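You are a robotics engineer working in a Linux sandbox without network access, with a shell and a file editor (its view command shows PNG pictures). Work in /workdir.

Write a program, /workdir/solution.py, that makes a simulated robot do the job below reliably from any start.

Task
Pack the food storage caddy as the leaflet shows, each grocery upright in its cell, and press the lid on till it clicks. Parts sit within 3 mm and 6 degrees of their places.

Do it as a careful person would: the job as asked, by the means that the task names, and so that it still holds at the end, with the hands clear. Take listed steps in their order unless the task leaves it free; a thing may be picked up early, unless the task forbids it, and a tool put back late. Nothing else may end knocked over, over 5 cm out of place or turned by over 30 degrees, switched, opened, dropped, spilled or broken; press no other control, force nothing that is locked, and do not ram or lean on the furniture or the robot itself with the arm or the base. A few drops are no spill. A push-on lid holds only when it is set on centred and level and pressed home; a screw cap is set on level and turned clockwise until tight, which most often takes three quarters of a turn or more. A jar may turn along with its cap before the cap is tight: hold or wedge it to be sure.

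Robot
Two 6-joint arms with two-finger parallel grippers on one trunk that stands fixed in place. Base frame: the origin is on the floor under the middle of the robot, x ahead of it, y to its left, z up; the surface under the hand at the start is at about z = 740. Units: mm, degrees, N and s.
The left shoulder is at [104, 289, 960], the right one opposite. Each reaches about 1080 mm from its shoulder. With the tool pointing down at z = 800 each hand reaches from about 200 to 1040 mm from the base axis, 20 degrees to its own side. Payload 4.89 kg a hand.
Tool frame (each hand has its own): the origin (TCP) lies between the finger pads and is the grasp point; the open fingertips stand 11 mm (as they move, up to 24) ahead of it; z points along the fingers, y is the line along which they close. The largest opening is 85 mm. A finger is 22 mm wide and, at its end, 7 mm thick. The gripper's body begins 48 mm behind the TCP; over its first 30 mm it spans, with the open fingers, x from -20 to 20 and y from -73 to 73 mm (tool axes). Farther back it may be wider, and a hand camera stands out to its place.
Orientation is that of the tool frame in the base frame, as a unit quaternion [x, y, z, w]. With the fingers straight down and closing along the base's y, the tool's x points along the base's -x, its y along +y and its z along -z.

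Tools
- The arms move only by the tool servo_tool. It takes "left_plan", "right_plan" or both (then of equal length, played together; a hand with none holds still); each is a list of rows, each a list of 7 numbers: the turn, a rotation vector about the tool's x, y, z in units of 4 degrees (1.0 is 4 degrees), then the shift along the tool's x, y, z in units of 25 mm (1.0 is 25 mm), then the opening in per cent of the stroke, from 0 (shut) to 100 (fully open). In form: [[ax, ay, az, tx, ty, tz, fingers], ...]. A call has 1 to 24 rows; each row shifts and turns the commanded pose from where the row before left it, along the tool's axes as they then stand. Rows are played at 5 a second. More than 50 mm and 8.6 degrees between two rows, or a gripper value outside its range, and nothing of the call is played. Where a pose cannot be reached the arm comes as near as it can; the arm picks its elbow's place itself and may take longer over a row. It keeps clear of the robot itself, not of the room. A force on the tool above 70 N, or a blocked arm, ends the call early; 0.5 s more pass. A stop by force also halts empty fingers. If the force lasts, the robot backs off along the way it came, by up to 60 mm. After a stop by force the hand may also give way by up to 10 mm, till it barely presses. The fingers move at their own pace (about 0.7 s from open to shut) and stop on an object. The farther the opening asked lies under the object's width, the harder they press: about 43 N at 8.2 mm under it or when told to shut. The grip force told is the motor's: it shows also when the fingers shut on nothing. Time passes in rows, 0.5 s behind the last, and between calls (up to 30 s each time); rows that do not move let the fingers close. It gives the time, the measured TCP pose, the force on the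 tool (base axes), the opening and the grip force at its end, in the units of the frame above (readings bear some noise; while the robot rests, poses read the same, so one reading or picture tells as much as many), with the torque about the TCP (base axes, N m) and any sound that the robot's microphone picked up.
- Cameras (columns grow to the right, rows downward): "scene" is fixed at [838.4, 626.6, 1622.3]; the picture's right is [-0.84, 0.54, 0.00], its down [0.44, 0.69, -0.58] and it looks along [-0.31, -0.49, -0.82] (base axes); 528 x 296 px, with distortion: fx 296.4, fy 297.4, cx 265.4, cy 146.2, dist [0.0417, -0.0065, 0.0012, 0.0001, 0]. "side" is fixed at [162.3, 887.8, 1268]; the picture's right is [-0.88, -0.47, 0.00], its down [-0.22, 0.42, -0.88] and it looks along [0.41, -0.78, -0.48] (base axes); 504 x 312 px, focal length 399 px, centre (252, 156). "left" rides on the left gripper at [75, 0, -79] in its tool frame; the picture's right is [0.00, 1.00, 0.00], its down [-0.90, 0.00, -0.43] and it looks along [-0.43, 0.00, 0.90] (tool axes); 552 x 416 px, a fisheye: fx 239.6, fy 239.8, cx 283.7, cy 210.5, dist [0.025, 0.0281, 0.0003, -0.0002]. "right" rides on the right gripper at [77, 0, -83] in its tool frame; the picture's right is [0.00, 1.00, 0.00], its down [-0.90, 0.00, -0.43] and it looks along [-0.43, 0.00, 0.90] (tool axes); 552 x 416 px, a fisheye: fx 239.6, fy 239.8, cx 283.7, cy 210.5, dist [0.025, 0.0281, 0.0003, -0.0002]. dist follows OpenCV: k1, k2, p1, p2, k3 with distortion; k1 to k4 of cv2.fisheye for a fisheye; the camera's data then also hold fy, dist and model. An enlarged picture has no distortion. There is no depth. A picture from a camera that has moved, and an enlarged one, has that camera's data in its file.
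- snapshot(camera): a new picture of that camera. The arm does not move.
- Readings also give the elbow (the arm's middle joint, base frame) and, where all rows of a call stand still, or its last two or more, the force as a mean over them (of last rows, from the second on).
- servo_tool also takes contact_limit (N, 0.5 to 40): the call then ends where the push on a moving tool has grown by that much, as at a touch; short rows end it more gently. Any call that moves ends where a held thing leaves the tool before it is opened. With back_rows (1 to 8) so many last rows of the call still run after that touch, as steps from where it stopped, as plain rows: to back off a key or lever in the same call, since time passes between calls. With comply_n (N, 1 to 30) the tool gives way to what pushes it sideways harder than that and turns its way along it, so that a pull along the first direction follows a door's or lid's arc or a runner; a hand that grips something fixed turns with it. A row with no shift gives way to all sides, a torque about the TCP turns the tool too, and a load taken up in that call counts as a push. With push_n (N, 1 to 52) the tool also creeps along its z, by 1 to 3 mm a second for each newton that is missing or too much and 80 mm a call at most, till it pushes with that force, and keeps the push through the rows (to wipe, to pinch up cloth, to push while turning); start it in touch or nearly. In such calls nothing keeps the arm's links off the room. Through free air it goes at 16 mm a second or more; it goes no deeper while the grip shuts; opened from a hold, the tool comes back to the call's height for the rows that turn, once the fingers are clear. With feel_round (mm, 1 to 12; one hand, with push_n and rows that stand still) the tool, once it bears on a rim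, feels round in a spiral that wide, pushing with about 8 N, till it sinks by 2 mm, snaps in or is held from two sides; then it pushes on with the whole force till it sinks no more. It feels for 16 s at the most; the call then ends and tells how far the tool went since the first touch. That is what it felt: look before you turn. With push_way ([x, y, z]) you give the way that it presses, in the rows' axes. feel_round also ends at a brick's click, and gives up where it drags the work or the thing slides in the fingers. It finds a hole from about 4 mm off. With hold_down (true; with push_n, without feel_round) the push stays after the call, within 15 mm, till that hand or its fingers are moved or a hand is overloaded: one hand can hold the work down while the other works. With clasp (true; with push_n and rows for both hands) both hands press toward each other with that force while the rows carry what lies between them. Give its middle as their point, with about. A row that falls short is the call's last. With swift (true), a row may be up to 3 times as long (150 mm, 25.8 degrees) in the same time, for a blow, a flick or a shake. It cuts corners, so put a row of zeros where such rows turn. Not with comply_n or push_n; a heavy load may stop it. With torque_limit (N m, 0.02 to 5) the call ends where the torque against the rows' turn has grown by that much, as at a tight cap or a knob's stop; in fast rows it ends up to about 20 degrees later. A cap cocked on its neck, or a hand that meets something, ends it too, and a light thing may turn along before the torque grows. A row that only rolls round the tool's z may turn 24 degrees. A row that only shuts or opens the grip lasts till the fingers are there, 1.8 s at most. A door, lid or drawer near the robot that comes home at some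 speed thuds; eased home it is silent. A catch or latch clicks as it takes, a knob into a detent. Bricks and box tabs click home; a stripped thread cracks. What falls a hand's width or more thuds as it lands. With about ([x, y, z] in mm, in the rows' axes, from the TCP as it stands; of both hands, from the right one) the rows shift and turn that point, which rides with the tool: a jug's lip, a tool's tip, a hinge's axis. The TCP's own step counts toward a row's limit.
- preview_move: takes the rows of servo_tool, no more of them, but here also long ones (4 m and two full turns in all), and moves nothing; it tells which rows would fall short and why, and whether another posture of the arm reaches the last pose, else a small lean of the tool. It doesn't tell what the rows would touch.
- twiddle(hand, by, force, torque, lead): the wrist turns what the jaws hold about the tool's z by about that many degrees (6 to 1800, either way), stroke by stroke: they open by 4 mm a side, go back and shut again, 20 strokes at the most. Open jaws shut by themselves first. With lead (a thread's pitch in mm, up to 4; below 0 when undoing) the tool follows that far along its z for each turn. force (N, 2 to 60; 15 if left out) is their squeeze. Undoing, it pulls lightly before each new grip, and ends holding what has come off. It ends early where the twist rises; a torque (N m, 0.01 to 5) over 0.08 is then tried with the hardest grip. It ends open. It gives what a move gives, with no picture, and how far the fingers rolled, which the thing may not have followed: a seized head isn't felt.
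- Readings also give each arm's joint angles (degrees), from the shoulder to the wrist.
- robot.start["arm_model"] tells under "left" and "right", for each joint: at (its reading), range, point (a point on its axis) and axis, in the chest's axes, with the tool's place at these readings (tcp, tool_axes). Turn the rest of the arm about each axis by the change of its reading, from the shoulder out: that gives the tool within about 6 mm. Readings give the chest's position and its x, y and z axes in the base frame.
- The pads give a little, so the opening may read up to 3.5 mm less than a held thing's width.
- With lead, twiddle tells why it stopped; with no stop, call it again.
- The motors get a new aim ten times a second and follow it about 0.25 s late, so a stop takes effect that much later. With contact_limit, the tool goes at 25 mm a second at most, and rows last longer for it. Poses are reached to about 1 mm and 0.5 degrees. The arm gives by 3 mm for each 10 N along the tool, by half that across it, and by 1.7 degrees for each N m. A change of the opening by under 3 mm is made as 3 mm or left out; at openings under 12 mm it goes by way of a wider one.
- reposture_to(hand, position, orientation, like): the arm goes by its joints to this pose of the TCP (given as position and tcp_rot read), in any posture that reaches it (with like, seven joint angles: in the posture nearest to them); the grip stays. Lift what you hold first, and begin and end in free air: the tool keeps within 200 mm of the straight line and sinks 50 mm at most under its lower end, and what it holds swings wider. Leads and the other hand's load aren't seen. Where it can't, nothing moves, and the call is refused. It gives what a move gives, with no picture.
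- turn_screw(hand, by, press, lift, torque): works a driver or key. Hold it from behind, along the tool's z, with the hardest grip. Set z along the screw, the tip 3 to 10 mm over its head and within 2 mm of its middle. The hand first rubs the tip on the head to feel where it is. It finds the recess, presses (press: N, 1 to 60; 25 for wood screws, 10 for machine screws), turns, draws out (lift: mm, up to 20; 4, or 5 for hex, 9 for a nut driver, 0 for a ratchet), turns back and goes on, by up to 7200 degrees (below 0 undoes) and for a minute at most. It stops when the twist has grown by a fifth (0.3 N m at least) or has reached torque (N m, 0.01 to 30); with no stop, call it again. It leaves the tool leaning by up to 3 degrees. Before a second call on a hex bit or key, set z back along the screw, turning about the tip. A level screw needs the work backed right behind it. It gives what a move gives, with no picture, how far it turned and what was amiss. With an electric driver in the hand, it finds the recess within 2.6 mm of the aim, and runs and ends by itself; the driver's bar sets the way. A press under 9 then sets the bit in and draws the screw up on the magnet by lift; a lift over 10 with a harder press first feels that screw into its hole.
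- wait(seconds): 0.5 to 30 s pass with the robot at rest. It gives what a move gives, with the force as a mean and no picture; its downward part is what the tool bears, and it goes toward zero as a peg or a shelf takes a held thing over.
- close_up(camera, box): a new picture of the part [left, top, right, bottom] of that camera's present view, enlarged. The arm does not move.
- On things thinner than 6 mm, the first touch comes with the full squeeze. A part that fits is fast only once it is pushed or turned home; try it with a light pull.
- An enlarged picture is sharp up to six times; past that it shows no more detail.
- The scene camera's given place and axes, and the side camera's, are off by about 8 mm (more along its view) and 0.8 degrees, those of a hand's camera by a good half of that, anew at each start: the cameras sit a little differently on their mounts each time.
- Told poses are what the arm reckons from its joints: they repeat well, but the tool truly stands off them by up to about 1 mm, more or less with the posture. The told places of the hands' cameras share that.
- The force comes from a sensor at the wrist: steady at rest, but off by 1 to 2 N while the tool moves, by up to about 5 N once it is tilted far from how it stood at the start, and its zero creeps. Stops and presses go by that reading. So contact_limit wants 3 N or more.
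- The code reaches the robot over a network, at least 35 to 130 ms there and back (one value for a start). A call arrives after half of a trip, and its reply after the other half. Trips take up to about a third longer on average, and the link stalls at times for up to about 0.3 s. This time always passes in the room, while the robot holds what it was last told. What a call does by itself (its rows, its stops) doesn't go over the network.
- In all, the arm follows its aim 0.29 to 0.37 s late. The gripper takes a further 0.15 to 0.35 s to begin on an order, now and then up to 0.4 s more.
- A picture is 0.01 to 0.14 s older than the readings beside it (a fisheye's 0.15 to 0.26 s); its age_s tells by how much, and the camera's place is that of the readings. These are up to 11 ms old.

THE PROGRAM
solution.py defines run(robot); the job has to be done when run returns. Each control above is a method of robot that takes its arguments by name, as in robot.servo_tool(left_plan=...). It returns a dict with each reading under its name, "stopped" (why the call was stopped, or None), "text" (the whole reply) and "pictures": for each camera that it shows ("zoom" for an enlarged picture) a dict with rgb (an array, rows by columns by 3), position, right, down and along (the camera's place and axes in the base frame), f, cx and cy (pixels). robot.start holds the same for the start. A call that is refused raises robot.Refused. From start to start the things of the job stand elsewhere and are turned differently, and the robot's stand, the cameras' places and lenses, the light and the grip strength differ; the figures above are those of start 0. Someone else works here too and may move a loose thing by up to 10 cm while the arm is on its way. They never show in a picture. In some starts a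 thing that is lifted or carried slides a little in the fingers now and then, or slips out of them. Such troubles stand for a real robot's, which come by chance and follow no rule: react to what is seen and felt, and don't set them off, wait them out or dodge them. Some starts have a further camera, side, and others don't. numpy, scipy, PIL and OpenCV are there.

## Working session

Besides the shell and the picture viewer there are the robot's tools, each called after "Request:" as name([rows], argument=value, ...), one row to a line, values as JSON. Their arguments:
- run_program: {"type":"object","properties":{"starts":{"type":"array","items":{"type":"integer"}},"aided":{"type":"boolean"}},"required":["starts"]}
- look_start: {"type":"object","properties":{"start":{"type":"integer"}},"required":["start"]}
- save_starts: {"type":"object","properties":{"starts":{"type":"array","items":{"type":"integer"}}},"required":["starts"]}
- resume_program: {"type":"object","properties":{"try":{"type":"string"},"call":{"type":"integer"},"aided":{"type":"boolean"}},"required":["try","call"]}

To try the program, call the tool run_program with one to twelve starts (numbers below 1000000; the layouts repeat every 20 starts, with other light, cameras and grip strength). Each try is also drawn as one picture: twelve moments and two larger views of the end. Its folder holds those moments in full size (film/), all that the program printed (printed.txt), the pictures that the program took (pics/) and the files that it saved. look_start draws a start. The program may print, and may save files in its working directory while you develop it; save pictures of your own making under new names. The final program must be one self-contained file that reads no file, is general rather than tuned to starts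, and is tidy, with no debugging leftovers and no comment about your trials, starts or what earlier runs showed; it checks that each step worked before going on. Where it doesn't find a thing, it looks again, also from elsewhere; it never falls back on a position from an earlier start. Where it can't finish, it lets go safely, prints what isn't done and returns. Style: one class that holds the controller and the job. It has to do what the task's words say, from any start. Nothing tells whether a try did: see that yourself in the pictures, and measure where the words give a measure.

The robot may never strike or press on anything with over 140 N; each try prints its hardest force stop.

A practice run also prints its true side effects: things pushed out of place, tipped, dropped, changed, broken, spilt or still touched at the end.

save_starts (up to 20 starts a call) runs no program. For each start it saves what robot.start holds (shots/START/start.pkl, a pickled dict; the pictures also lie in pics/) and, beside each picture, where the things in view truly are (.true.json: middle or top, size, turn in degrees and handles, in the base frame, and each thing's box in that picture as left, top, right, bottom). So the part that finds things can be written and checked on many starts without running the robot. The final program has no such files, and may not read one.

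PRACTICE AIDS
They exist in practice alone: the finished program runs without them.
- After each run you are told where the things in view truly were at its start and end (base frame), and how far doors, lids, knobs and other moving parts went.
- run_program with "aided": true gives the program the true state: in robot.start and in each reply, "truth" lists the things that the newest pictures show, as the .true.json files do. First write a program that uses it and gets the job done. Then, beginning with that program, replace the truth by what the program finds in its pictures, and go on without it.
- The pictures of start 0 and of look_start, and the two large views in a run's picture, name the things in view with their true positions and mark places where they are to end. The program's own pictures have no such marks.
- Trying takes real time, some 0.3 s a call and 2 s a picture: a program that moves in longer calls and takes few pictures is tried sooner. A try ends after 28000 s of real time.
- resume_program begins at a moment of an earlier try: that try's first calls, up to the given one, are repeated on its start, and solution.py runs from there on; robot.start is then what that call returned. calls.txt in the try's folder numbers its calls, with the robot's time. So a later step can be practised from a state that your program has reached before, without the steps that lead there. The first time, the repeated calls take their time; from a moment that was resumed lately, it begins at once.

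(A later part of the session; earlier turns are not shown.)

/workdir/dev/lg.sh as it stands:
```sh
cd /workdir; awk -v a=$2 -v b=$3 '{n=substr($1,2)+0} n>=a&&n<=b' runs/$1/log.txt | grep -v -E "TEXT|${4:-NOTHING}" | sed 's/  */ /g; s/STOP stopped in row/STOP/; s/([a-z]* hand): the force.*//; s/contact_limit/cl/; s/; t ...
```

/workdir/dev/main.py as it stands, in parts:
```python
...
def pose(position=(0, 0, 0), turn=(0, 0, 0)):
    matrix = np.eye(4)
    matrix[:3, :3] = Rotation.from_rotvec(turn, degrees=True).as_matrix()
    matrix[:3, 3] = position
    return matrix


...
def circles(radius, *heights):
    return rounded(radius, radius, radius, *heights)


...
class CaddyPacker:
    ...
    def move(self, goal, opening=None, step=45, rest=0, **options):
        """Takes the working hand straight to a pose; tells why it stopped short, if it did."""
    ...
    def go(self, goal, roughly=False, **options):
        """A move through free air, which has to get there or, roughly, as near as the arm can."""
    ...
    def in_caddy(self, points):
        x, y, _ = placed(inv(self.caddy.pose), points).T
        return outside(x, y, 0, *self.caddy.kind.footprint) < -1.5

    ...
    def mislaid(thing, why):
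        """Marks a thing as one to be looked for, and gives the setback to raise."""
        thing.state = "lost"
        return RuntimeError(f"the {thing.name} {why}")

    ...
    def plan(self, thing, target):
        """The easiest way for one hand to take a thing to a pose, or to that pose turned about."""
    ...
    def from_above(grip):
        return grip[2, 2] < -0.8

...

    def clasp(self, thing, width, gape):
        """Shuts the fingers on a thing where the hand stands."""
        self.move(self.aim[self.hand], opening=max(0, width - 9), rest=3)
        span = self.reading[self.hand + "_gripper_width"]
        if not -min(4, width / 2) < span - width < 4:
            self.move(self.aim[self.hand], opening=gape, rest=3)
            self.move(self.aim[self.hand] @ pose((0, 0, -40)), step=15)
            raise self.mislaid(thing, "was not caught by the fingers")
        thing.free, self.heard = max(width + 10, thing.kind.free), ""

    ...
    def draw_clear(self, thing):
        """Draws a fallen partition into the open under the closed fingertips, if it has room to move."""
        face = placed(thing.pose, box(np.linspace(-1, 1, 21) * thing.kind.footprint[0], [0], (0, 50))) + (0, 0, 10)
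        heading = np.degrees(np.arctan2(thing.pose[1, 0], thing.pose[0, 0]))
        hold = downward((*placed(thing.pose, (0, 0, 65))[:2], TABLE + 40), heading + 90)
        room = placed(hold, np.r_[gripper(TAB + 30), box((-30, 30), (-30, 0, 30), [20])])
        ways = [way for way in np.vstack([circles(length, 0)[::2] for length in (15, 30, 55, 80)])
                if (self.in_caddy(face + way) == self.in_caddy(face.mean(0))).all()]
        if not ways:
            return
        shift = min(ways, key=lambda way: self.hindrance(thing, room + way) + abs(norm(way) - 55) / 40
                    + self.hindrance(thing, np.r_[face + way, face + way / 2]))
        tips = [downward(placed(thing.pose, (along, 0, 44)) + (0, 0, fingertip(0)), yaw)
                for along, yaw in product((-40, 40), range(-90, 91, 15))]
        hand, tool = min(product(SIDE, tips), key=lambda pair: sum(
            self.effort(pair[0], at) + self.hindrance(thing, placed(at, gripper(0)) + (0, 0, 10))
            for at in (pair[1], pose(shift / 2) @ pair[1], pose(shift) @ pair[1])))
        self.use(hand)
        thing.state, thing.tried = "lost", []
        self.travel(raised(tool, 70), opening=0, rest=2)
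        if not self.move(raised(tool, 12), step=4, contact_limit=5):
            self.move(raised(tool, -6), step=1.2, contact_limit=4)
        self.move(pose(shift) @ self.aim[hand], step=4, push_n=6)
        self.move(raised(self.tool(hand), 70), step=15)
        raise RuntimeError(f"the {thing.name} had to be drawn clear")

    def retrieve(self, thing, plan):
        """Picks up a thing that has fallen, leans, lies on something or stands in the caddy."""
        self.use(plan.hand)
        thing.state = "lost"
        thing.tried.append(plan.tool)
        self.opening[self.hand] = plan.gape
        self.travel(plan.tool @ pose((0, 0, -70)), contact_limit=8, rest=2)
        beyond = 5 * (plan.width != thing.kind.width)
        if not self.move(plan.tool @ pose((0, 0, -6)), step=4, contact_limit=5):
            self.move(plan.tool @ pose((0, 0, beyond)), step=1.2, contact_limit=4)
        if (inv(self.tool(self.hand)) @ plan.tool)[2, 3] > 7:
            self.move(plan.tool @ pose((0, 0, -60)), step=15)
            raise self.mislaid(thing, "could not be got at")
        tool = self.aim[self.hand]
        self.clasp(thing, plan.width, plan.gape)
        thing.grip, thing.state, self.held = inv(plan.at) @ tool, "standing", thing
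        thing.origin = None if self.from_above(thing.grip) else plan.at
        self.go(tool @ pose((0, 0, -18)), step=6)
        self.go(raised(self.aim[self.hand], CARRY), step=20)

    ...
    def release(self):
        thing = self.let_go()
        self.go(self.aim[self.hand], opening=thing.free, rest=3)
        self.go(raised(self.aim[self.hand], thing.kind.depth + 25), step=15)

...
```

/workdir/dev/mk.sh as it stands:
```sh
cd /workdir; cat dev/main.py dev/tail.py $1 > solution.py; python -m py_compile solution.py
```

```bash
cd /workdir; sh dev/lg.sh 030_start54 0 400 | grep -v -E "LOCATE|SEARCH " | awk '!/ mv /||/STOP|opening.: (25|0|[0-9]\})|push_n|cl/' | cut -c1-175 | head -90
```

```text
[60] RETRIEVE long p. cost 10.2 left tilt 28 roll -84 grip [-84. -0. 58.] [ 0.26 0. -0.97] gape 23 skew 33 tight 0.0
[61] MOVED storage caddy [551. -45. 770.] yaw -91.0 tilt 0 nearest before 99 tool at [683.8 100.2 948.1]
[61] MOVED long p. [793. 98. 779.] yaw -86.0 tilt 53 nearest before 99 tool at [683.8 100.2 948.1]
[61] MOVED short p. [729. 94. 780.] yaw -86.0 tilt 3 nearest before 99 tool at [683.8 100.2 948.1]
[61] MOVED short p. [694. 92. 780.] yaw -86.0 tilt 3 nearest before 35 tool at [683.8 100.2 948.1]
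[61] MOVED tomato paste can [397. -19. 783.] yaw 3.0 tilt 0 nearest before 99 tool at [683.8 100.2 948.1]
[61] MOVED tomato paste can [ 446. -201. 783.] yaw 7.0 tilt 0 nearest before 188 tool at [683.8 100.2 948.1]
[61] MOVED saltine stack [ 333. -210. 783.] yaw -121.0 tilt 0 nearest before 99 tool at [683.8 100.2 948.1]
[61] MOVED saltine stack [ 406. -109. 783.] yaw -44.0 tilt 0 nearest before 125 tool at [683.8 100.2 948.1]
[61] MOVED salsa jar [ 687. -100. 780.] yaw 73.0 tilt 0 nearest before 99 tool at [683.8 100.2 948.1]
[61] MOVED salsa jar [ 763. -316. 780.] yaw -59.0 tilt 0 nearest before 229 tool at [683.8 100.2 948.1]
[61] MOVED caddy lid [520. 227. 777.] yaw -88.0 tilt 0 nearest before 99 tool at [683.8 100.2 948.1]
[61] MOVED p. block [727. 94. 748.] yaw -86.0 tilt 0 nearest before 99 tool at [683.8 100.2 948.1]
[62] mv l [825.2 203. 859.3] yaw -86.1 {'cl': 8} e [ 0.7 -0.7 0.4] [-0. -0.2 0.2] F [0.0, 0.8, 0.1] w 23.2 0.1 t 161.4 
[63] mv l [801.3 184.8 802.8] yaw -86.1 {'cl': 5} e [ 0.7 -0.1 0.1] [-0. -0.2 0.2] F [1.2, 0.4, -0.2] w 23.2 0.1 t 165.3 
[64] mv l [799.1 183.1 797.5] yaw -86.1 {'cl': 4} e [ 0.9 -0.5 0.1] [-0. -0.2 0.2] F [0.4, 0.5, 0.1] w 23.2 0.0 t 167.2 
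[65] mv l [799.1 183.1 797.5] yaw -86.1 {'opening': 0} e [-0.3 -4.1 -3.9] [ 1.1 -0.1 -0.2] F [-3.8, -0.6, 12.0] w 8.0 36.0 t 169.1 
[66] MOVED long p. [794. 98. 768.] yaw -86.0 tilt 37 nearest before 11 tool at [796.9 183.7 802.7]
[67] SETBACK the long p. was not caught by the fingers
[96] SEARCHED long p. fallen [795. 99. 770.] tilt 33 err [-1. -1. -2.] true tilt 38
[96] RETRIEVE long p. cost 8.7 left tilt 15 roll -83 grip [-84. -0. 58.] [ 0.26 0. -0.97] gape 23 skew 33 tight 0.0
[98] mv l [793.5 200.2 860. ] yaw -86.5 {'cl': 8} e [-0.6 -0.1 -1.1] [ 0.2 0.2 -0.3] F [-0.8, 0.3, 0.5] w 22.8 0.1 t 229.7 
[99] mv l [794.1 183.8 798.1] yaw -86.5 {'cl': 5} e [-0.1 -0.6 0.2] [ 0.2 0.2 -0.3] F [-0.4, 0.1, 0.3] w 22.8 0.1 t 233.8 
[100] mv l [794.2 182.3 792.3] yaw -86.5 {'cl': 4} e [ 0.2 -0.3 0.3] [ 0.2 0.2 -0.3] F [-0.5, -0.3, 0.2] w 22.8 0.0 t 235.5 
[101] mv l [794.2 182.3 792.3] yaw -86.5 {'opening': 0} e [-1.6 -0.8 -5.7] [ 0.8 0.2 -0.5] F [-4.5, -0.2, 12.3] w 8.0 36.5 t 237.6 
[102] MOVED long p. [806. 99. 774.] yaw -85.0 tilt 16 nearest before 13 tool at [793.4 182.1 798.2]
[103] MOVED long p. [804. 101. 764.] yaw -90.0 tilt 48 nearest before 10 tool at [793.4 182.3 801.5]
[103] SETBACK the long p. was not caught by the fingers
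[132] SEARCHED long p. fallen [803. 102. 765.] tilt 50 err [ 1. -1. -1.] true tilt 48
[132] RETRIEVE long p. cost 8.5 left tilt 22 roll -87 grip [-84. 0. 58.] [ 0.26 -0. -0.97] gape 23 skew 33 tight 0.0
[134] mv l [831.4 203.3 850. ] yaw -89.2 {'cl': 8} e [-1. -0.5 -0.9] [-0. 0.6 0.1] F [-0.1, 0.1, -0.7] w 23.2 0.1 t 298.6 
[135] mv l [813.9 187.1 790.6] yaw -89.2 {'cl': 5} e [-0.5 -0.2 0.3] [0.1 0.6 0.1] F [0.1, -0.2, 0.5] w 23.2 0.1 t 302.7 
[136] mv l [812.3 185.6 785.1] yaw -89.2 {'cl': 4} e [-0.1 -0.4 -0.3] [0.1 0.6 0.1] F [-0.5, 0.2, 0.6] w 23.2 0.0 t 304.4 
[137] mv l [812.3 185.6 785.1] yaw -89.2 {'opening': 0} e [-1.6 -2.2 -6. ] [ 0.7 0.6 -0.3] F [-3.2, -0.3, 12.3] w 7.6 35.8 t 306.5 
[139] SETBACK the long p. was not caught by the fingers
[168] SEARCHED long p. fallen [802. 101. 771.] tilt 49 err [ 2. -0. -7.] true tilt 48
[168] RETRIEVE long p. cost 12.1 left tilt 19 roll -83 grip [-72. 0. 58.] [ 0.26 -0. -0.97] gape 23 skew 33 tight 0.0
[168] SETBACK (draw)
[170] mv l [807.2 140.8 874. ] yaw 45.0 {'opening': 0} e [-0.2 0.3 -0.4] [ 0. -0.1 -0.3] F [-0.8, -0.4, 0.8] w 0.0 21.3 t 366.2 
[171] mv l [807.2 140.8 816. ] yaw 45.0 {'cl': 5} e [0.1 0.3 0.1] [ 0. -0.1 -0.3] F [-0.8, 0.2, 0.5] w 0.0 21.3 t 369.9 
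[172] mv l [807.2 140.8 798. ] yaw 45.0 {'cl': 4} e [ 0.4 0. -1.3] [ 0. -0.1 -0.3] F [-1.3, 0.2, 3.7] w 0.0 25.8 t 373.7 
[173] MOVED long p. [799. 98. 762.] yaw -87.0 tilt 52 nearest before 6 tool at [806.9 140.5 799.3]
[173] mv l [848.6 104.5 798. ] yaw 45.0 {'push_n': 6} e [11. 33.3 -4.4] [-3.3 1.5 -0.5] F [-4.8, -0.2, 1.1] w 0.0 21.1 t 376.9 STOP 12 
[174] SETBACK the long p. had to be drawn clear
[203] SEARCHED long p. fallen [799. 99. 765.] tilt 48 err [-0. -1. -3.] true tilt 52
[203] RETRIEVE long p. cost 9.3 left tilt 21 roll -85 grip [-84. -0. 58.] [ 0.26 0. -0.97] gape 23 skew 33 tight 0.0
[205] mv l [821.3 201.7 850.5] yaw -87.3 {'cl': 8} e [-0.3 -1.1 -0.8] [ 0.1 -0.1 -0. ] F [-0.1, 0.9, -0.2] w 22.8 0.1 t 434.6 
[206] mv l [806.3 184.4 790.7] yaw -87.3 {'cl': 5} e [-0.5 -1.1 0.4] [ 0.1 -0.1 -0. ] F [0.2, 0.3, -0.2] w 22.8 0.1 t 438.8 
[207] mv l [804.9 182.8 785.1] yaw -87.3 {'cl': 4} e [-1. -1.3 0.3] [ 0.1 -0.1 -0. ] F [0.4, 0.2, 0.4] w 22.8 0.1 t 440.6 
[208] mv l [804.9 182.8 785.1] yaw -87.3 {'opening': 0} e [-2.5 -3. -4.9] [ 0.8 0. -0.4] F [-2.1, -0.1, 10.9] w 8.7 35.7 t 442.8 
[210] SETBACK the long p. was not caught by the fingers
[239] SEARCHED long p. fallen [800. 99. 764.] tilt 48 err [-1. -1. -2.] true tilt 53
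[239] RETRIEVE long p. cost 12.8 left tilt 21 roll -79 grip [-6. 0. 78.] [ 0.26 -0. -0.97] gape 23 skew 33 tight 0.0
[241] mv l [841. 124.9 862.7] yaw -87.3 {'cl': 8} e [ -7.4 -7.8 -28.8] [-0.6 -0.4 0.2] F [-2.4, -0.4, 1.3] w 23.2 0.0 t 503.1 STOP 2 
[241] SETBACK the left hand did not get through (stopped in row 2 
[270] SEARCHED long p. fallen [799. 99. 765.] tilt 48 err [-0. -1. -3.] true tilt 53
[270] RETRIEVE long p. cost 12.7 left tilt 21 roll 98 grip [60. -0. 58.] [-0.26 0. -0.97] gape 23 skew 33 tight 0.1
[272] mv l [821.6 177.6 850.5] yaw 93.1 {'cl': 8} e [-0. 0.3 0.1] [-0.2 0.1 0.3] F [0.0, -0.3, 0.0] w 22.4 0.0 t 559.2 
[273] mv l [806.8 160.4 790.6] yaw 93.1 {'cl': 5} e [ 0.4 -0.1 0.3] [-0.2 0.1 0.3] F [-0.4, 0.7, -0.8] w 22.4 0.1 t 563.3 
[274] mv l [805.4 158.8 785. ] yaw 93.1 {'cl': 4} e [0.1 0.4 0.5] [-0.2 0.1 0.3] F [-0.6, 0.2, 0.6] w 22.4 0.1 t 565.0 
[275] mv l [805.4 158.8 785. ] yaw 93.1 {'opening': 0} e [ 1.8 2.4 -5.1] [-0.9 0. 0. ] F [-3.1, 1.0, 11.4] w 8.7 36.1 t 566.9 
[277] SETBACK the long p. was not caught by the fingers
[306] SEARCHED long p. fallen [800. 99. 764.] tilt 50 err [ 0. -1. -2.] true tilt 52
[306] RETRIEVE long p. cost 13.9 left tilt 17 roll 102 grip [41. 0. 59.] [ 0. 0. -1.] gape 23 skew 33 tight 0.0
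[306] SETBACK (draw)
[308] mv l [805.3 139.1 863.4] yaw 45.0 {'opening': 0} e [ 0.2 -0.4 -0. ] [-0.3 0.1 -0. ] F [0.2, -0.5, -0.1] w 0.0 29.0 t 627.4 
[309] mv l [805.3 139.1 805.4] yaw 45.0 {'cl': 5} e [ 0.3 -0.8 1.2] [-0.3 0.1 -0. ] F [-0.2, 0.5, -0.1] w 0.0 28.8 t 631.1 
[310] mv l [805.3 139.1 787.4] yaw 45.0 {'cl': 4} e [ 0.9 -0.7 -9.2] [-0.3 0.1 -0. ] F [-2.4, 0.6, 5.0] w 0.0 25.9 t 633.9 STOP 11 
[311] mv l [846.5 101.7 796.6] yaw 45.0 {'push_n': 6} e [10.5 32.1 -3.1] [-2.8 1.4 -0.7] F [-5.1, 0.4, 4.0] w 0.0 28.9 t 637.2 STOP 12 
[312] SETBACK the long p. had to be drawn clear
[341] SEARCHED long p. fallen [798. 96. 763.] tilt 51 err [-1. -1. -3.] true tilt 55
[341] RETRIEVE long p. cost 11.0 left tilt 23 roll -86 grip [-84. 0. 58.] [ 0.26 -0. -0.97] gape 23 skew 33 tight 0.3
[344] mv l [827.5 197.7 847. ] yaw -89.1 {'cl': 8} e [-0.3 -0.1 0.9] [ 0. 0.1 -0.3] F [0.0, 0.8, 0.2] w 23.2 0.1 t 695.3 
[345] mv l [808.7 180.9 788.2] yaw -89.1 {'cl': 5} e [-0.2 -0.4 1.3] [ 0. 0.1 -0.3] F [0.3, 0.1, -0.3] w 23.2 0.0 t 699.2 
[346] mv l [806.9 179.3 782.7] yaw -89.1 {'cl': 4} e [0.2 0.5 0.6] [ 0. 0.1 -0.3] F [0.3, 0.4, -0.5] w 23.2 0.1 t 701.1 
[347] MOVED short p. [721. 94. 780.] yaw -89.0 tilt 3 nearest before 8 tool at [807.2 179.4 781.9]
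[347] mv l [806.9 179.3 782.7] yaw -89.1 {'opening': 0} e [-1.4 -1.6 -4.3] [ 0.6 -0.1 -0.5] F [-1.3, -1.0, 11.4] w 9.5 35.5 t 703.2 
[349] SETBACK the long p. was not caught by the fingers
[378] SEARCHED long p. fallen [797. 96. 763.] tilt 51 err [-0. -1. -3.] true tilt 55
[378] RETRIEVE long p. cost 13.1 left tilt 23 roll 96 grip [48. -0. 58.] [-0.26 -0. -0.97] gape 23 skew 33 tight 0.2
[380] mv l [827.6 161.9 847.1] yaw 90.9 {'cl': 8} e [0.1 1.2 0.2] [-0.4 0.2 -0.1] F [0.2, 0.2, -0.6] w 22.8 0.0 t 762.9 
[381] mv l [808.7 145.1 788.3] yaw 90.9 {'cl': 5} e [ 0.3 1.3 -0.2] [-0.4 0.2 -0.1] F [-0.8, 0.9, 0.8] w 22.8 0.0 t 767.0 
[382] mv l [807. 143.6 782.8] yaw 90.9 {'cl': 4} e [0.1 1.2 0.4] [-0.4 0.2 -0.1] F [-0.9, 0.8, 1.6] w 22.8 0.1 t 768.9 
[383] MOVED short p. [689. 94. 780.] yaw -89.0 tilt 4 nearest before 5 tool at [805.7 143.3 782.8]
[383] mv l [807. 143.6 782.8] yaw 90.9 {'opening': 0} e [ 1.7 2.8 -4.4] [-1. 0.2 -0.4] F [-1.3, -0.2, 12.8] w 9.1 35.8 t 771.0 
[385] SETBACK the long p. was not caught by the fingers
[386] Traceback (most recent call last):
 File "solution.py", line 1507, in run
 while thing.state != 'packed': s.pack(s.steps_left()[0])
 ~~~~~~^^^^^^^^^^^^^^^^^^^
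```

View /workdir/runs/030_start54/film.png

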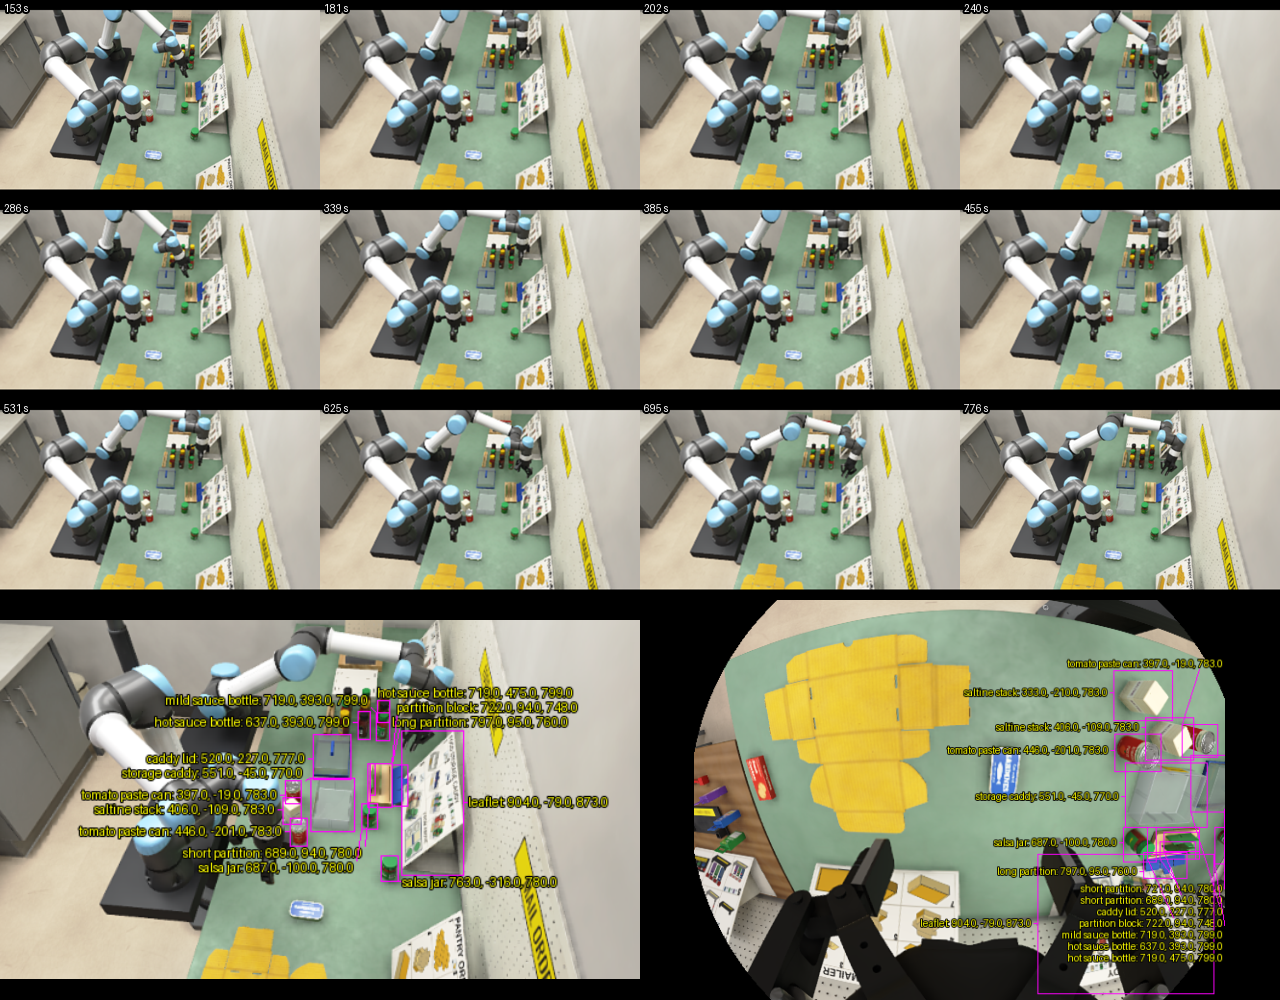

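```bash
cd /workdir; python - <<'E'
p='dev/main.py'; s=open(p).read()
def rep(a,b):
    global s
    assert s.count(a)==1,a
    s=s.replace(a,b)
rep('''    def clasp(self, thing, width, gape):
        """Shuts the fingers on a thing where the hand stands."""
''','''    def clasp(self, thing, width, gape, slack=4):
        """Shuts the fingers on a thing where the hand stands."""
''')
rep("if not -min(4, width / 2) < span - width < 4:","if not -min(4, width / 2) < span - width < slack:")
rep('''        self.clasp(thing, plan.width, plan.gape)
        thing.grip, thing.state, self.held = inv(plan.at) @ tool, "standing", thing
        thing.origin = None if self.from_above(thing.grip) else plan.at
        self.go(tool @ pose((0, 0, -18)), step=6)
''','''        self.clasp(thing, plan.width, plan.gape, 11 if thing.thin else 4)  # a wedged one lies across the fingers
        thing.grip, thing.state, self.held = inv(plan.at) @ tool, "standing", thing
        thing.origin = None if self.from_above(thing.grip) else plan.at
        stuck = self.move(tool @ pose((0, 0, -25)), step=5, contact_limit=25, rest=2)
        if stuck or self.reading[self.hand + "_gripper_width"] > plan.width + 4:
            self.move(tool, step=5, contact_limit=8)
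            self.release()
            raise self.mislaid(thing, "did not come free")
''')
rep('''        ways = [way for way in np.vstack([circles(length, 0)[::2] for length in (15, 30, 55, 80)])
                if (self.in_caddy(face + way) == self.in_caddy(face.mean(0))).all()]
''','''        leeway = np.minimum(self.foreign.query(face)[0], 25)
        ways = [way for way in np.vstack([circles(length, 0)[::2] for length in (15, 30, 55, 80)])
                if (self.in_caddy(face + way) == self.in_caddy(face.mean(0))).all()
                and (self.foreign.query(face + way)[0] > leeway - 5).all()]
''')
rep("step=4, push_n=6)","step=4, push_n=6, contact_limit=15)")
open(p,'w').write(s)
E
sh dev/mk.sh dev/x_res.py; awk 'length>120{print FILENAME": "FNR}' dev/main.py
```

```text
(no output)
```

Request:
resume_program(try="024_start54", call=93, aided=true)

```text
start 54: the program ran to its end; ended at 215 s after 32 calls; force stops 0; side effects: none; picture: runs/031_start54/film.png
truly, at the start (base frame, mm): storage caddy middle [551.0, -45.0, 770.0], turned -91.0 degrees; long partition middle [761.0, 96.0, 780.0], turned -86.0 degrees; short partition middle [726.0, 94.0, 780.0], turned -86.0 degrees; short partition middle [691.0, 92.0, 780.0], turned -86.0 degrees; tomato paste can middle [397.0, -19.0, 783.0], turned 3.0 degrees; tomato paste can middle [446.0, -201.0, 783.0], turned 7.0 degrees; saltine stack middle [333.0, -210.0, 783.0], turned -121.0 degrees; saltine stack middle [406.0, -109.0, 783.0], turned -44.0 degrees; salsa jar middle [687.0, -100.0, 780.0], turned 73.0 degrees; salsa jar middle [763.0, -316.0, 780.0], turned -59.0 degrees; caddy lid middle [520.0, 227.0, 777.0], turned -88.0 degrees; hot sauce bottle middle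 [637.0, 393.0, 799.0], turned -105.0 degrees; mild sauce bottle middle [719.0, 393.0, 799.0], turned -80.0 degrees; medium sauce bottle middle [555.0, 393.0, 799.0], turned -115.0 degrees; medium sauce bottle middle [637.0, 475.0, 799.0], turned -30.0 degrees; hot sauce bottle middle [719.0, 475.0, 799.0], turned -15.0 degrees
truly, at the end (base frame, mm): storage caddy middle [551.0, -45.0, 770.0], turned -90.0 degrees; long partition middle [551.0, -46.0, 779.0], turned -90.0 degrees; short partition middle [729.0, 95.0, 780.0], turned -87.0 degrees; short partition middle [694.0, 93.0, 780.0], turned -87.0 degrees; tomato paste can middle [397.0, -19.0, 783.0], turned 3.0 degrees; tomato paste can middle [446.0, -201.0, 783.0], turned 7.0 degrees; saltine stack middle [333.0, -210.0, 783.0], turned -121.0 degrees; saltine stack middle [406.0, -109.0, 783.0], turned -44.0 degrees; salsa jar middle [687.0, -100.0, 780.0], turned 73.0 degrees; salsa jar middle [763.0, -316.0, 780.0], turned -59.0 degrees; caddy lid middle [520.0, 227.0, 777.0], turned -88.0 degrees; partition block middle [727.0, 95.0, 748.0], turned -87.0 degrees; leaflet middle [888.0, -55.0, 873.0], turned -90.0 degrees; sardine tin middle [512.0, -485.0, 750.0], turned -2.0 degrees; yellow mailer left inner wall middle [364.0, -586.0, 741.0], turned to 0.0 degrees (shut 90.0, open 0.0); yellow mailer left back ear middle [456.0, -662.0, 741.0], turned to 0.0 degrees (shut 90.0, open 0.0)
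truly, parts that move: yellow mailer left inner wall turns from 90 (shut) to 0 (open) degrees: 0 at the start, 0 to 0 on the way, 0 at the end; yellow mailer left back ear turns from 90 (shut) to 0 (open) degrees: 0 at the start, 0 to 0 on the way, 0 at the end; yellow mailer left wall top turns from 90 (shut) to 0 (open) degrees: 0 at the start, 0 to 0 on the way, 0 at the end; yellow mailer left outer wall turns from 90 (shut) to 0 (open) degrees: 0 at the start, 0 to 0 on the way, 0 at the end
```

```bash
cd /workdir; sh dev/lg.sh 031_start54 60 70 | grep -v MOVED | cut -c1-150; sed -i "s/^FORCE = .*/FORCE = '020_start37'/" dev/x_res.py; sh dev/mk.sh dev/x_res.py
```

```text
[60] RETRIEVE long p. cost 10.2 left tilt 28 roll -84 grip [-84. -0. 58.] [ 0.26 0. -0.97] gape 23 skew 33 tight 0.0
[61] mv l [825.2 203. 910. ] yaw -86.1 e [ 0.8 -0.3 -0.3] [ 0.1 0.1 -0.1] F [-0.2, -0.2, 0.0] w 23.2 0.1 t 158.4 
[62] mv l [825.2 203. 859.3] yaw -86.1 {'cl': 8} e [ 0.6 -0.9 0.1] [ 0.1 0.1 -0.2] F [-0.9, 0.1, 0.6] w 23.2 0.0 t 161.5 
[63] mv l [801.3 184.8 802.8] yaw -86.1 {'cl': 5} e [ 0.1 -0.7 0.3] [ 0.1 0.1 -0.2] F [1.2, 0.4, 0.0] w 23.2 0.2 t 165.4 
[64] mv l [799.1 183.1 797.5] yaw -86.1 {'cl': 4} e [ 0.5 -0.2 -0.1] [ 0.1 0.1 -0.2] F [0.4, 0.6, 0.6] w 23.2 0.1 t 167.3 
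[65] mv l [799.1 183.1 797.5] yaw -86.1 {'opening': 0} e [-0.4 -3.6 -3.4] [ 1.3 0.2 -0.5] F [-4.7, -0.5, 11.2] w 8.7 36.1 t 169.2 
[66] mv l [808.4 190.2 819.6] yaw -86.1 {'cl': 25} e [0.9 2.3 3.7] [-1.4 0.1 0.2] F [0.5, 0.1, -0.9] w 2.7 30.6 t 171.3 
[67] mv l [809. 190.2 940.2] yaw -86.0 e [ 1.1 0.4 -0. ] [-0. 0. 0.] F [-0.7, 0.4, -0.9] w 2.7 30.4 t 173.4 
[68] mv l [ 602.7 95.1 1004.1] yaw -17.7 e [ 0.9 2.1 -0.1] [0.5 0. 0. ] F [1.7, 0.6, -0.4] w 2.7 30.9 t 175.7 
[69] mv l [ 396.4 -0. 1067.9] yaw 0.0 e [-0.2 3.1 -0.6] [0.6 0.1 0. ] F [-1.3, 0.4, 0.5] w 2.7 30.7 t 178.1 
[70] mv l [ 396.4 -0. 1067.9] yaw 0.0 e [ 0.3 -0.1 0.1] [0. 0.2 0.3] F [-1.5, 0.3, 0.7] w 2.7 30.7 t 179.3 
```

Request:
resume_program(try="020_start37", call=92, aided=true)

```text
start 37: the program ran to its end; ended at 387 s after 114 calls; force stops 0; side effects: none; picture: runs/032_start37/film.png
truly, at the start (base frame, mm): storage caddy middle [608.0, -22.0, 770.0], turned -10.0 degrees; long partition middle [906.0, 247.0, 780.0], turned -89.0 degrees; short partition middle [871.0, 246.0, 780.0], turned -89.0 degrees; short partition middle [836.0, 245.0, 780.0], turned -89.0 degrees; tomato paste can middle [467.0, -216.0, 783.0], turned 40.0 degrees; tomato paste can middle [579.0, -334.0, 783.0], turned 44.0 degrees; saltine stack middle [803.0, -15.0, 783.0], turned -25.0 degrees; saltine stack middle [790.0, -204.0, 783.0], turned 21.0 degrees; salsa jar middle [673.0, -225.0, 780.0], turned 49.0 degrees; salsa jar middle [875.0, -92.0, 780.0], turned 77.0 degrees; caddy lid middle [647.0, 210.0, 777.0], turned 37.0 degrees; partition block middle [870.0, 246.0, 748.0], turned -89.0 degrees; medium sauce bottle middle [705.0, 443.0, 799.0], turned -115.0 degrees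; hot sauce bottle middle [787.0, 443.0, 799.0], turned -105.0 degrees; price ticket middle [632.0, 447.0, 770.0], turned -90.0 degrees; mild sauce bottle middle [869.0, 443.0, 799.0], turned -80.0 degrees
truly, at the end (base frame, mm): storage caddy middle [610.0, -23.0, 770.0], turned -10.0 degrees; long partition middle [611.0, -22.0, 779.0], turned -10.0 degrees; short partition middle [873.0, 246.0, 780.0], turned -89.0 degrees; short partition middle [838.0, 245.0, 780.0], turned -89.0 degrees; tomato paste can middle [467.0, -216.0, 783.0], turned 40.0 degrees; tomato paste can middle [579.0, -334.0, 783.0], turned 44.0 degrees; saltine stack middle [803.0, -15.0, 783.0], turned -25.0 degrees; saltine stack middle [790.0, -204.0, 783.0], turned 21.0 degrees; salsa jar middle [673.0, -225.0, 780.0], turned 49.0 degrees; salsa jar middle [875.0, -92.0, 780.0], turned 77.0 degrees; caddy lid middle [646.0, 210.0, 777.0], turned 37.0 degrees; leaflet middle [1040.0, -63.0, 873.0], turned -92.0 degrees; partition block middle [871.0, 246.0, 748.0], turned -89.0 degrees; price ticket middle [632.0, 525.0, 770.0], turned -90.0 degrees; price ticket middle [632.0, 603.0, 770.0], turned -90.0 degrees; price ticket middle [632.0, 447.0, 770.0], turned -90.0 degrees
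truly, parts that move: yellow mailer left front ear turns from 90 (shut) to 0 (open) degrees: -0 at the start, -0 to -0 on the way, -0 at the end; yellow mailer left wall top turns from 90 (shut) to 0 (open) degrees: 0 at the start, 0 to 0 on the way, 0 at the end; yellow mailer left inner wall turns from 90 (shut) to 0 (open) degrees: 0 at the start, 0 to 0 on the way, 0 at the end; yellow mailer left outer wall turns from 90 (shut) to 0 (open) degrees: 0 at the start, 0 to 0 on the way, 0 at the end; yellow mailer left back ear turns from 90 (shut) to 0 (open) degrees: 0 at the start, 0 to 0 on the way, 0 at the end; yellow mailer front wall turns from 90 (shut) to 0 (open) degrees: 0 at the start, 0 to 0 on the way, 0 at the end; yellow mailer left lid wing turns from 90 (shut) to 0 (open) degrees: 0 at the start, 0 to 0 on the way, 0 at the end
Setback: the long partition could not be got at.
Looking for the long partition.
Setback: the long partition had to be drawn clear.
Looking for the long partition.
```

```bash
cd /workdir; sh dev/lg.sh 032_start37 60 200 | grep -v -E "MOVED|LOCATE" | awk '!/ mv /||/STOP|push_n|cl/' | cut -c1-165 | head -40; grep -A1 push_n runs/032_start37/log.txt | cut -c1-400
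```

```text
[60] RETRIEVE long p. cost 18.1 right tilt 0 roll -110 grip [ 1. -22. 63.] [-0.04 0.99 0.09] gape 44.0 skew 0 tight 10.0
[65] mv r [714.1 44.1 836. ] yaw -83.9 {'cl': 8} e [-0.3 0.5 -0.3] [-0. 0.3 -0. ] F [-0.2, 0.4, 0.1] w 43.5 0.1 t 181.9 
[66] mv r [714.1 44.1 772. ] yaw -83.9 {'cl': 5} e [ 0.1 0.7 -49.2] [ 0.1 0.2 -0. ] F [-0.4, 0.5, 1.0] w 43.5 0.0 t 183.8 STOP 6 
[67] SETBACK the long p. could not be got at
[68] SEARCH long p. [707.46 108.49 749.7 ]
[97] SEARCHED long p. fallen [711. 74. 745.] tilt 93 err [ 0. -1. 2.] true tilt 98
[97] RETRIEVE long p. cost 24.6 right tilt 0 roll -110 grip [ 1. -22. 64.] [-0.03 1. 0.06] gape 44.0 skew 0 tight 10.4
[97] SETBACK (draw)
[102] mv l [751.3 69.4 779.4] yaw -90.0 {'cl': 5} e [-0.3 -0.1 1.2] [0.3 0. 0. ] F [-0.1, 1.2, 0.0] w 0.0 22.8 t 254.0 
[103] mv l [751.3 69.4 761.4] yaw -90.0 {'cl': 4} e [-0.4 0.1 -9.6] [0.3 0. 0. ] F [0.7, 0.2, 0.8] w 0.0 22.3 t 256.6 STOP 10 
[104] mv l [831.2 74.2 771. ] yaw -90.0 {'push_n': 6, 'cl': 15} e [0.4 0.2 4.2] [-0. 0. -0.] F [-2.0, 0.6, 6.2] w 0.0 19.3 t 261.3 
[105] SETBACK the long p. had to be drawn clear
[106] SEARCH long p. [707.05 108.96 747.35]
[134] SEARCHED long p. fallen [785. 78. 742.] tilt 90 err [ 0. -0. -1.] true tilt 90
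[134] RETRIEVE long p. cost 11.1 left tilt 0 roll -65 grip [ 0. -22. 65.] [-0. 1. 0.] gape 44.0 skew 0 tight 0.0
[136] mv l [788.7 48.5 834. ] yaw -82.6 {'cl': 8} e [ 0.8 -0. -0.2] [ 0. -0.2 0.1] F [0.3, 0.5, 0.3] w 44.0 0.0 t 323.2 
[137] mv l [788.7 48.5 770. ] yaw -82.6 {'cl': 5} e [ 0.4 -0.3 -0.3] [ 0. -0.2 0.1] F [-0.5, 0.4, 0.2] w 44.0 0.0 t 327.1 
[138] mv l [788.7 48.5 759. ] yaw -82.6 {'cl': 4} e [ 0.5 0.1 -2.9] [ 0. -0.2 0.1] F [0.1, 0.0, 1.0] w 44.0 0.2 t 329.9 STOP 10 
[140] mv l [788.7 49.1 786.9] yaw -82.7 {'cl': 25} e [-0. -0.3 0.2] [-0. 0. -0.] F [-0.1, 0.1, -0.8] w 34.0 28.5 t 334.2 
[141] HANDOVER
[146] FIT 0 long p. sup 0.89 d [-2.3 -3.6 -1.2] [-2.6 1.1 -0.1] at [477.4 22.6 982.5] true-est(tool) [-1.9 -0.8 2.3] yaw 0.3 tilt 42
[148] mv r [ 526.6 -15.3 1023.4] yaw -0.3 {'cl': 6} e [ 0.6 0.5 -0.8] [-0.3 0.1 0. ] F [1.5, 1.0, 4.4] w 24.0 0.6 t 349.4 
[152] HANDED [ 477. -0. 1009.] tilt 43 err [ 3. 0. -1.] true tilt 43
[154] FIT 1 long p. HELD sup 0.89 d [-0.2 0.6 -5.2] [-0.1 -0. -0.1] at [607.3 -19.6 859.6] true-est(tool) [-2.7 -1. -4.4] yaw 0.2 tilt 1
[155] FIT 2 caddy sup 1.00 d [ 0.1 -0.5 -0.3] [-0. -0. -0.1] at [608.6 -21.8 738.3] true-est(tool) [ 0.5 -0.3 -1.7] yaw 0.4 tilt 0
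[157] FIT 3 long p. HELD sup 0.85 d [ 0.2 -0. -0.9] [-0. 0. 0.1] at [607.2 -20.6 820.7] true-est(tool) [-2.8 -0.9 -5.3] yaw 0.1 tilt 1
[158] FIT 4 caddy sup 1.00 d [-0. -0.1 0.4] [-0. -0. 0.] at [608.6 -21.9 738.7] true-est(tool) [ 0.5 -0.3 -1.3] yaw 0.4 tilt 0
[160] mv r [655.7 -31.1 868.8] yaw -10.3 {'cl': 5} e [1.1 1.5 0.5] [ 0. 0.4 -0.2] F [-0.3, 0.4, 0.5] w 2.7 23.8 t 366.5 
[165] mv r [656.7 -32.9 809.8] yaw -10.5 {'cl': 5} e [1.3 1.9 0.8] [-0. 0.4 0. ] F [0.1, 0.8, 0.1] w 2.7 24.2 t 374.8 
[166] mv r [656.7 -32.9 800.8] yaw -10.5 {'cl': 4} e [ 1.2 2. -0.7] [ 0. 1.1 -0.1] F [0.4, 0.4, 3.0] w 2.7 23.6 t 377.2 
[166] short -5.3411215624587385
[173] FIT 5 caddy sup 1.00 d [ 1.7 0. -0.2] [-0. -0. 0.] at [610.2 -22.1 738.6] true-est(tool) [ 0. -0.9 -1.4] yaw 0.4 tilt 0
[174] FIT 6 long p. sup 0.95 d [ 0.6 0.5 -0.2] [-0. 0. -0.1] at [610.9 -21.8 742.3] true-est(tool) [-0.2 -0.2 -1.7] yaw 0.4 tilt 0
[174] FIT 7 long p. sup 0.95 d [ 0.7 0.4 -1. ] [-0. 0.1 -0.1] at [611. -21.8 741.6] true-est(tool) [-0. -0.2 -2.4] yaw 0.4 tilt 0
[174] RESULT long p. [ 0.61 0.47 -0.24] [ 0.01 0.03 -0.06]
[104]   mv l [831.2  74.2 771. ] yaw -90.0 {'push_n': 6, 'contact_limit': 15} e [0.4 0.2 4.2] [-0.  0. -0.] F [-2.0, 0.6, 6.2] w 0.0 19.3 t 261.3 
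[105]   mv l [831.4  74.6 836.8] yaw -90.0  e [ 0.4 -0.8  3. ] [-0.  0. -0.] F [0.2, 0.7, 0.1] w 0.0 22.9 t 263.1 
```

```bash
cd /workdir; cp dev/main.py dev/main_v10.py; cat dev/x_slip.py; sed -i 's/^SEED *= *2/SEED = 3/' dev/x_slip.py; grep -n SEED dev/x_slip.py; sh dev/mk.sh dev/x_slip.py
```

```text
class Slip(Dev):
    most = 14
    ODDS = ODDS if 'ODDS' in globals() else {'partition': 0.6, '': 0.35}
    def __init__(s, robot):
        super().__init__(robot)
        s.rng = np.random.default_rng(int(abs(robot.start['pictures']['scene']['rgb'].astype(int).sum())) + SEED); s.fuse = None
    def pack(s, step):
        if not step.attempts:
            p = next(v for k, v in s.ODDS.items() if k in step.name)
            s.fuse = int(s.rng.choice([1, 1, 2, 2, 2, 3])) if s.rng.random() < p else None
            s.nsearch = 0; s.most = 5
            if 'partition' not in step.name and step.name != 'lid' and s.rng.random() < OFF:
                s.fuse = None; seat = step.seat; r = 7 if 'salt' in step.name else 5
                d = np.array([s.rng.choice([-r, r]), -np.sign(seat[1, 3]) * r, 0]); step.seat = pose(d) @ seat; s.note('SLIP offset', step.name, d)
                k = KINDS[step.name]; depth = k.depth; k.depth = 13 if step.name != 'jar' else 9; step.tolerance = 20
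                super().pack(step); step.seat = seat; k.depth = depth; step.tolerance = 2.6
                return
        super().pack(step)
    def move(s, goal, **kw):
        if s.held and s.fuse is not None and norm(goal[:3, 3] - s.aim[s.hand][:3, 3]) > 10 and 'contact_limit' not in kw:
            s.fuse -= 1
            if s.fuse < 0:
                s.fuse = None; real = s.robot; key = s.hand + '_plan'; wide = min(100, 100 * (s.reading[s.hand + '_gripper_width'] + 9) / STROKE)
                class Cut:
                    def servo_tool(c, **k):
                        rows = [r for r in k[key] if any(r[:6])]; n = int(s.rng.integers(min(2, len(rows)), len(rows) + 1)); rows = [list(r) for r in rows[:n]]
                        for r in rows[-3:]: r[6] = wide
                        real.servo_tool(**{key: rows + [[0] * 6 + [wide]] * 3})
                        return real.servo_tool(**{key: [[0] * 6 + [k[key][0][6]]] * 4})
                s.robot = Cut(); s.note('SLIP', s.held.name)
                try: return super().move(goal, **kw)
                finally: s.robot = real
        return super().move(goal, **kw)
def run(robot):
    d = Slip(robot)
    try: d.do_job()
    except Exception: d.note(traceback.format_exc()); print(traceback.format_exc()[-100:])
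    d.save()
SEED = 2; OFF = 0.1; Slip.ODDS = {"partition": 0.45, "lid": 0.5, "": 0.25}
7:        s.rng = np.random.default_rng(int(abs(robot.start['pictures']['scene']['rgb'].astype(int).sum())) + SEED); s.fuse = None
40:SEED = 3; OFF = 0.1; Slip.ODDS = {"partition": 0.45, "lid": 0.5, "": 0.25}
```

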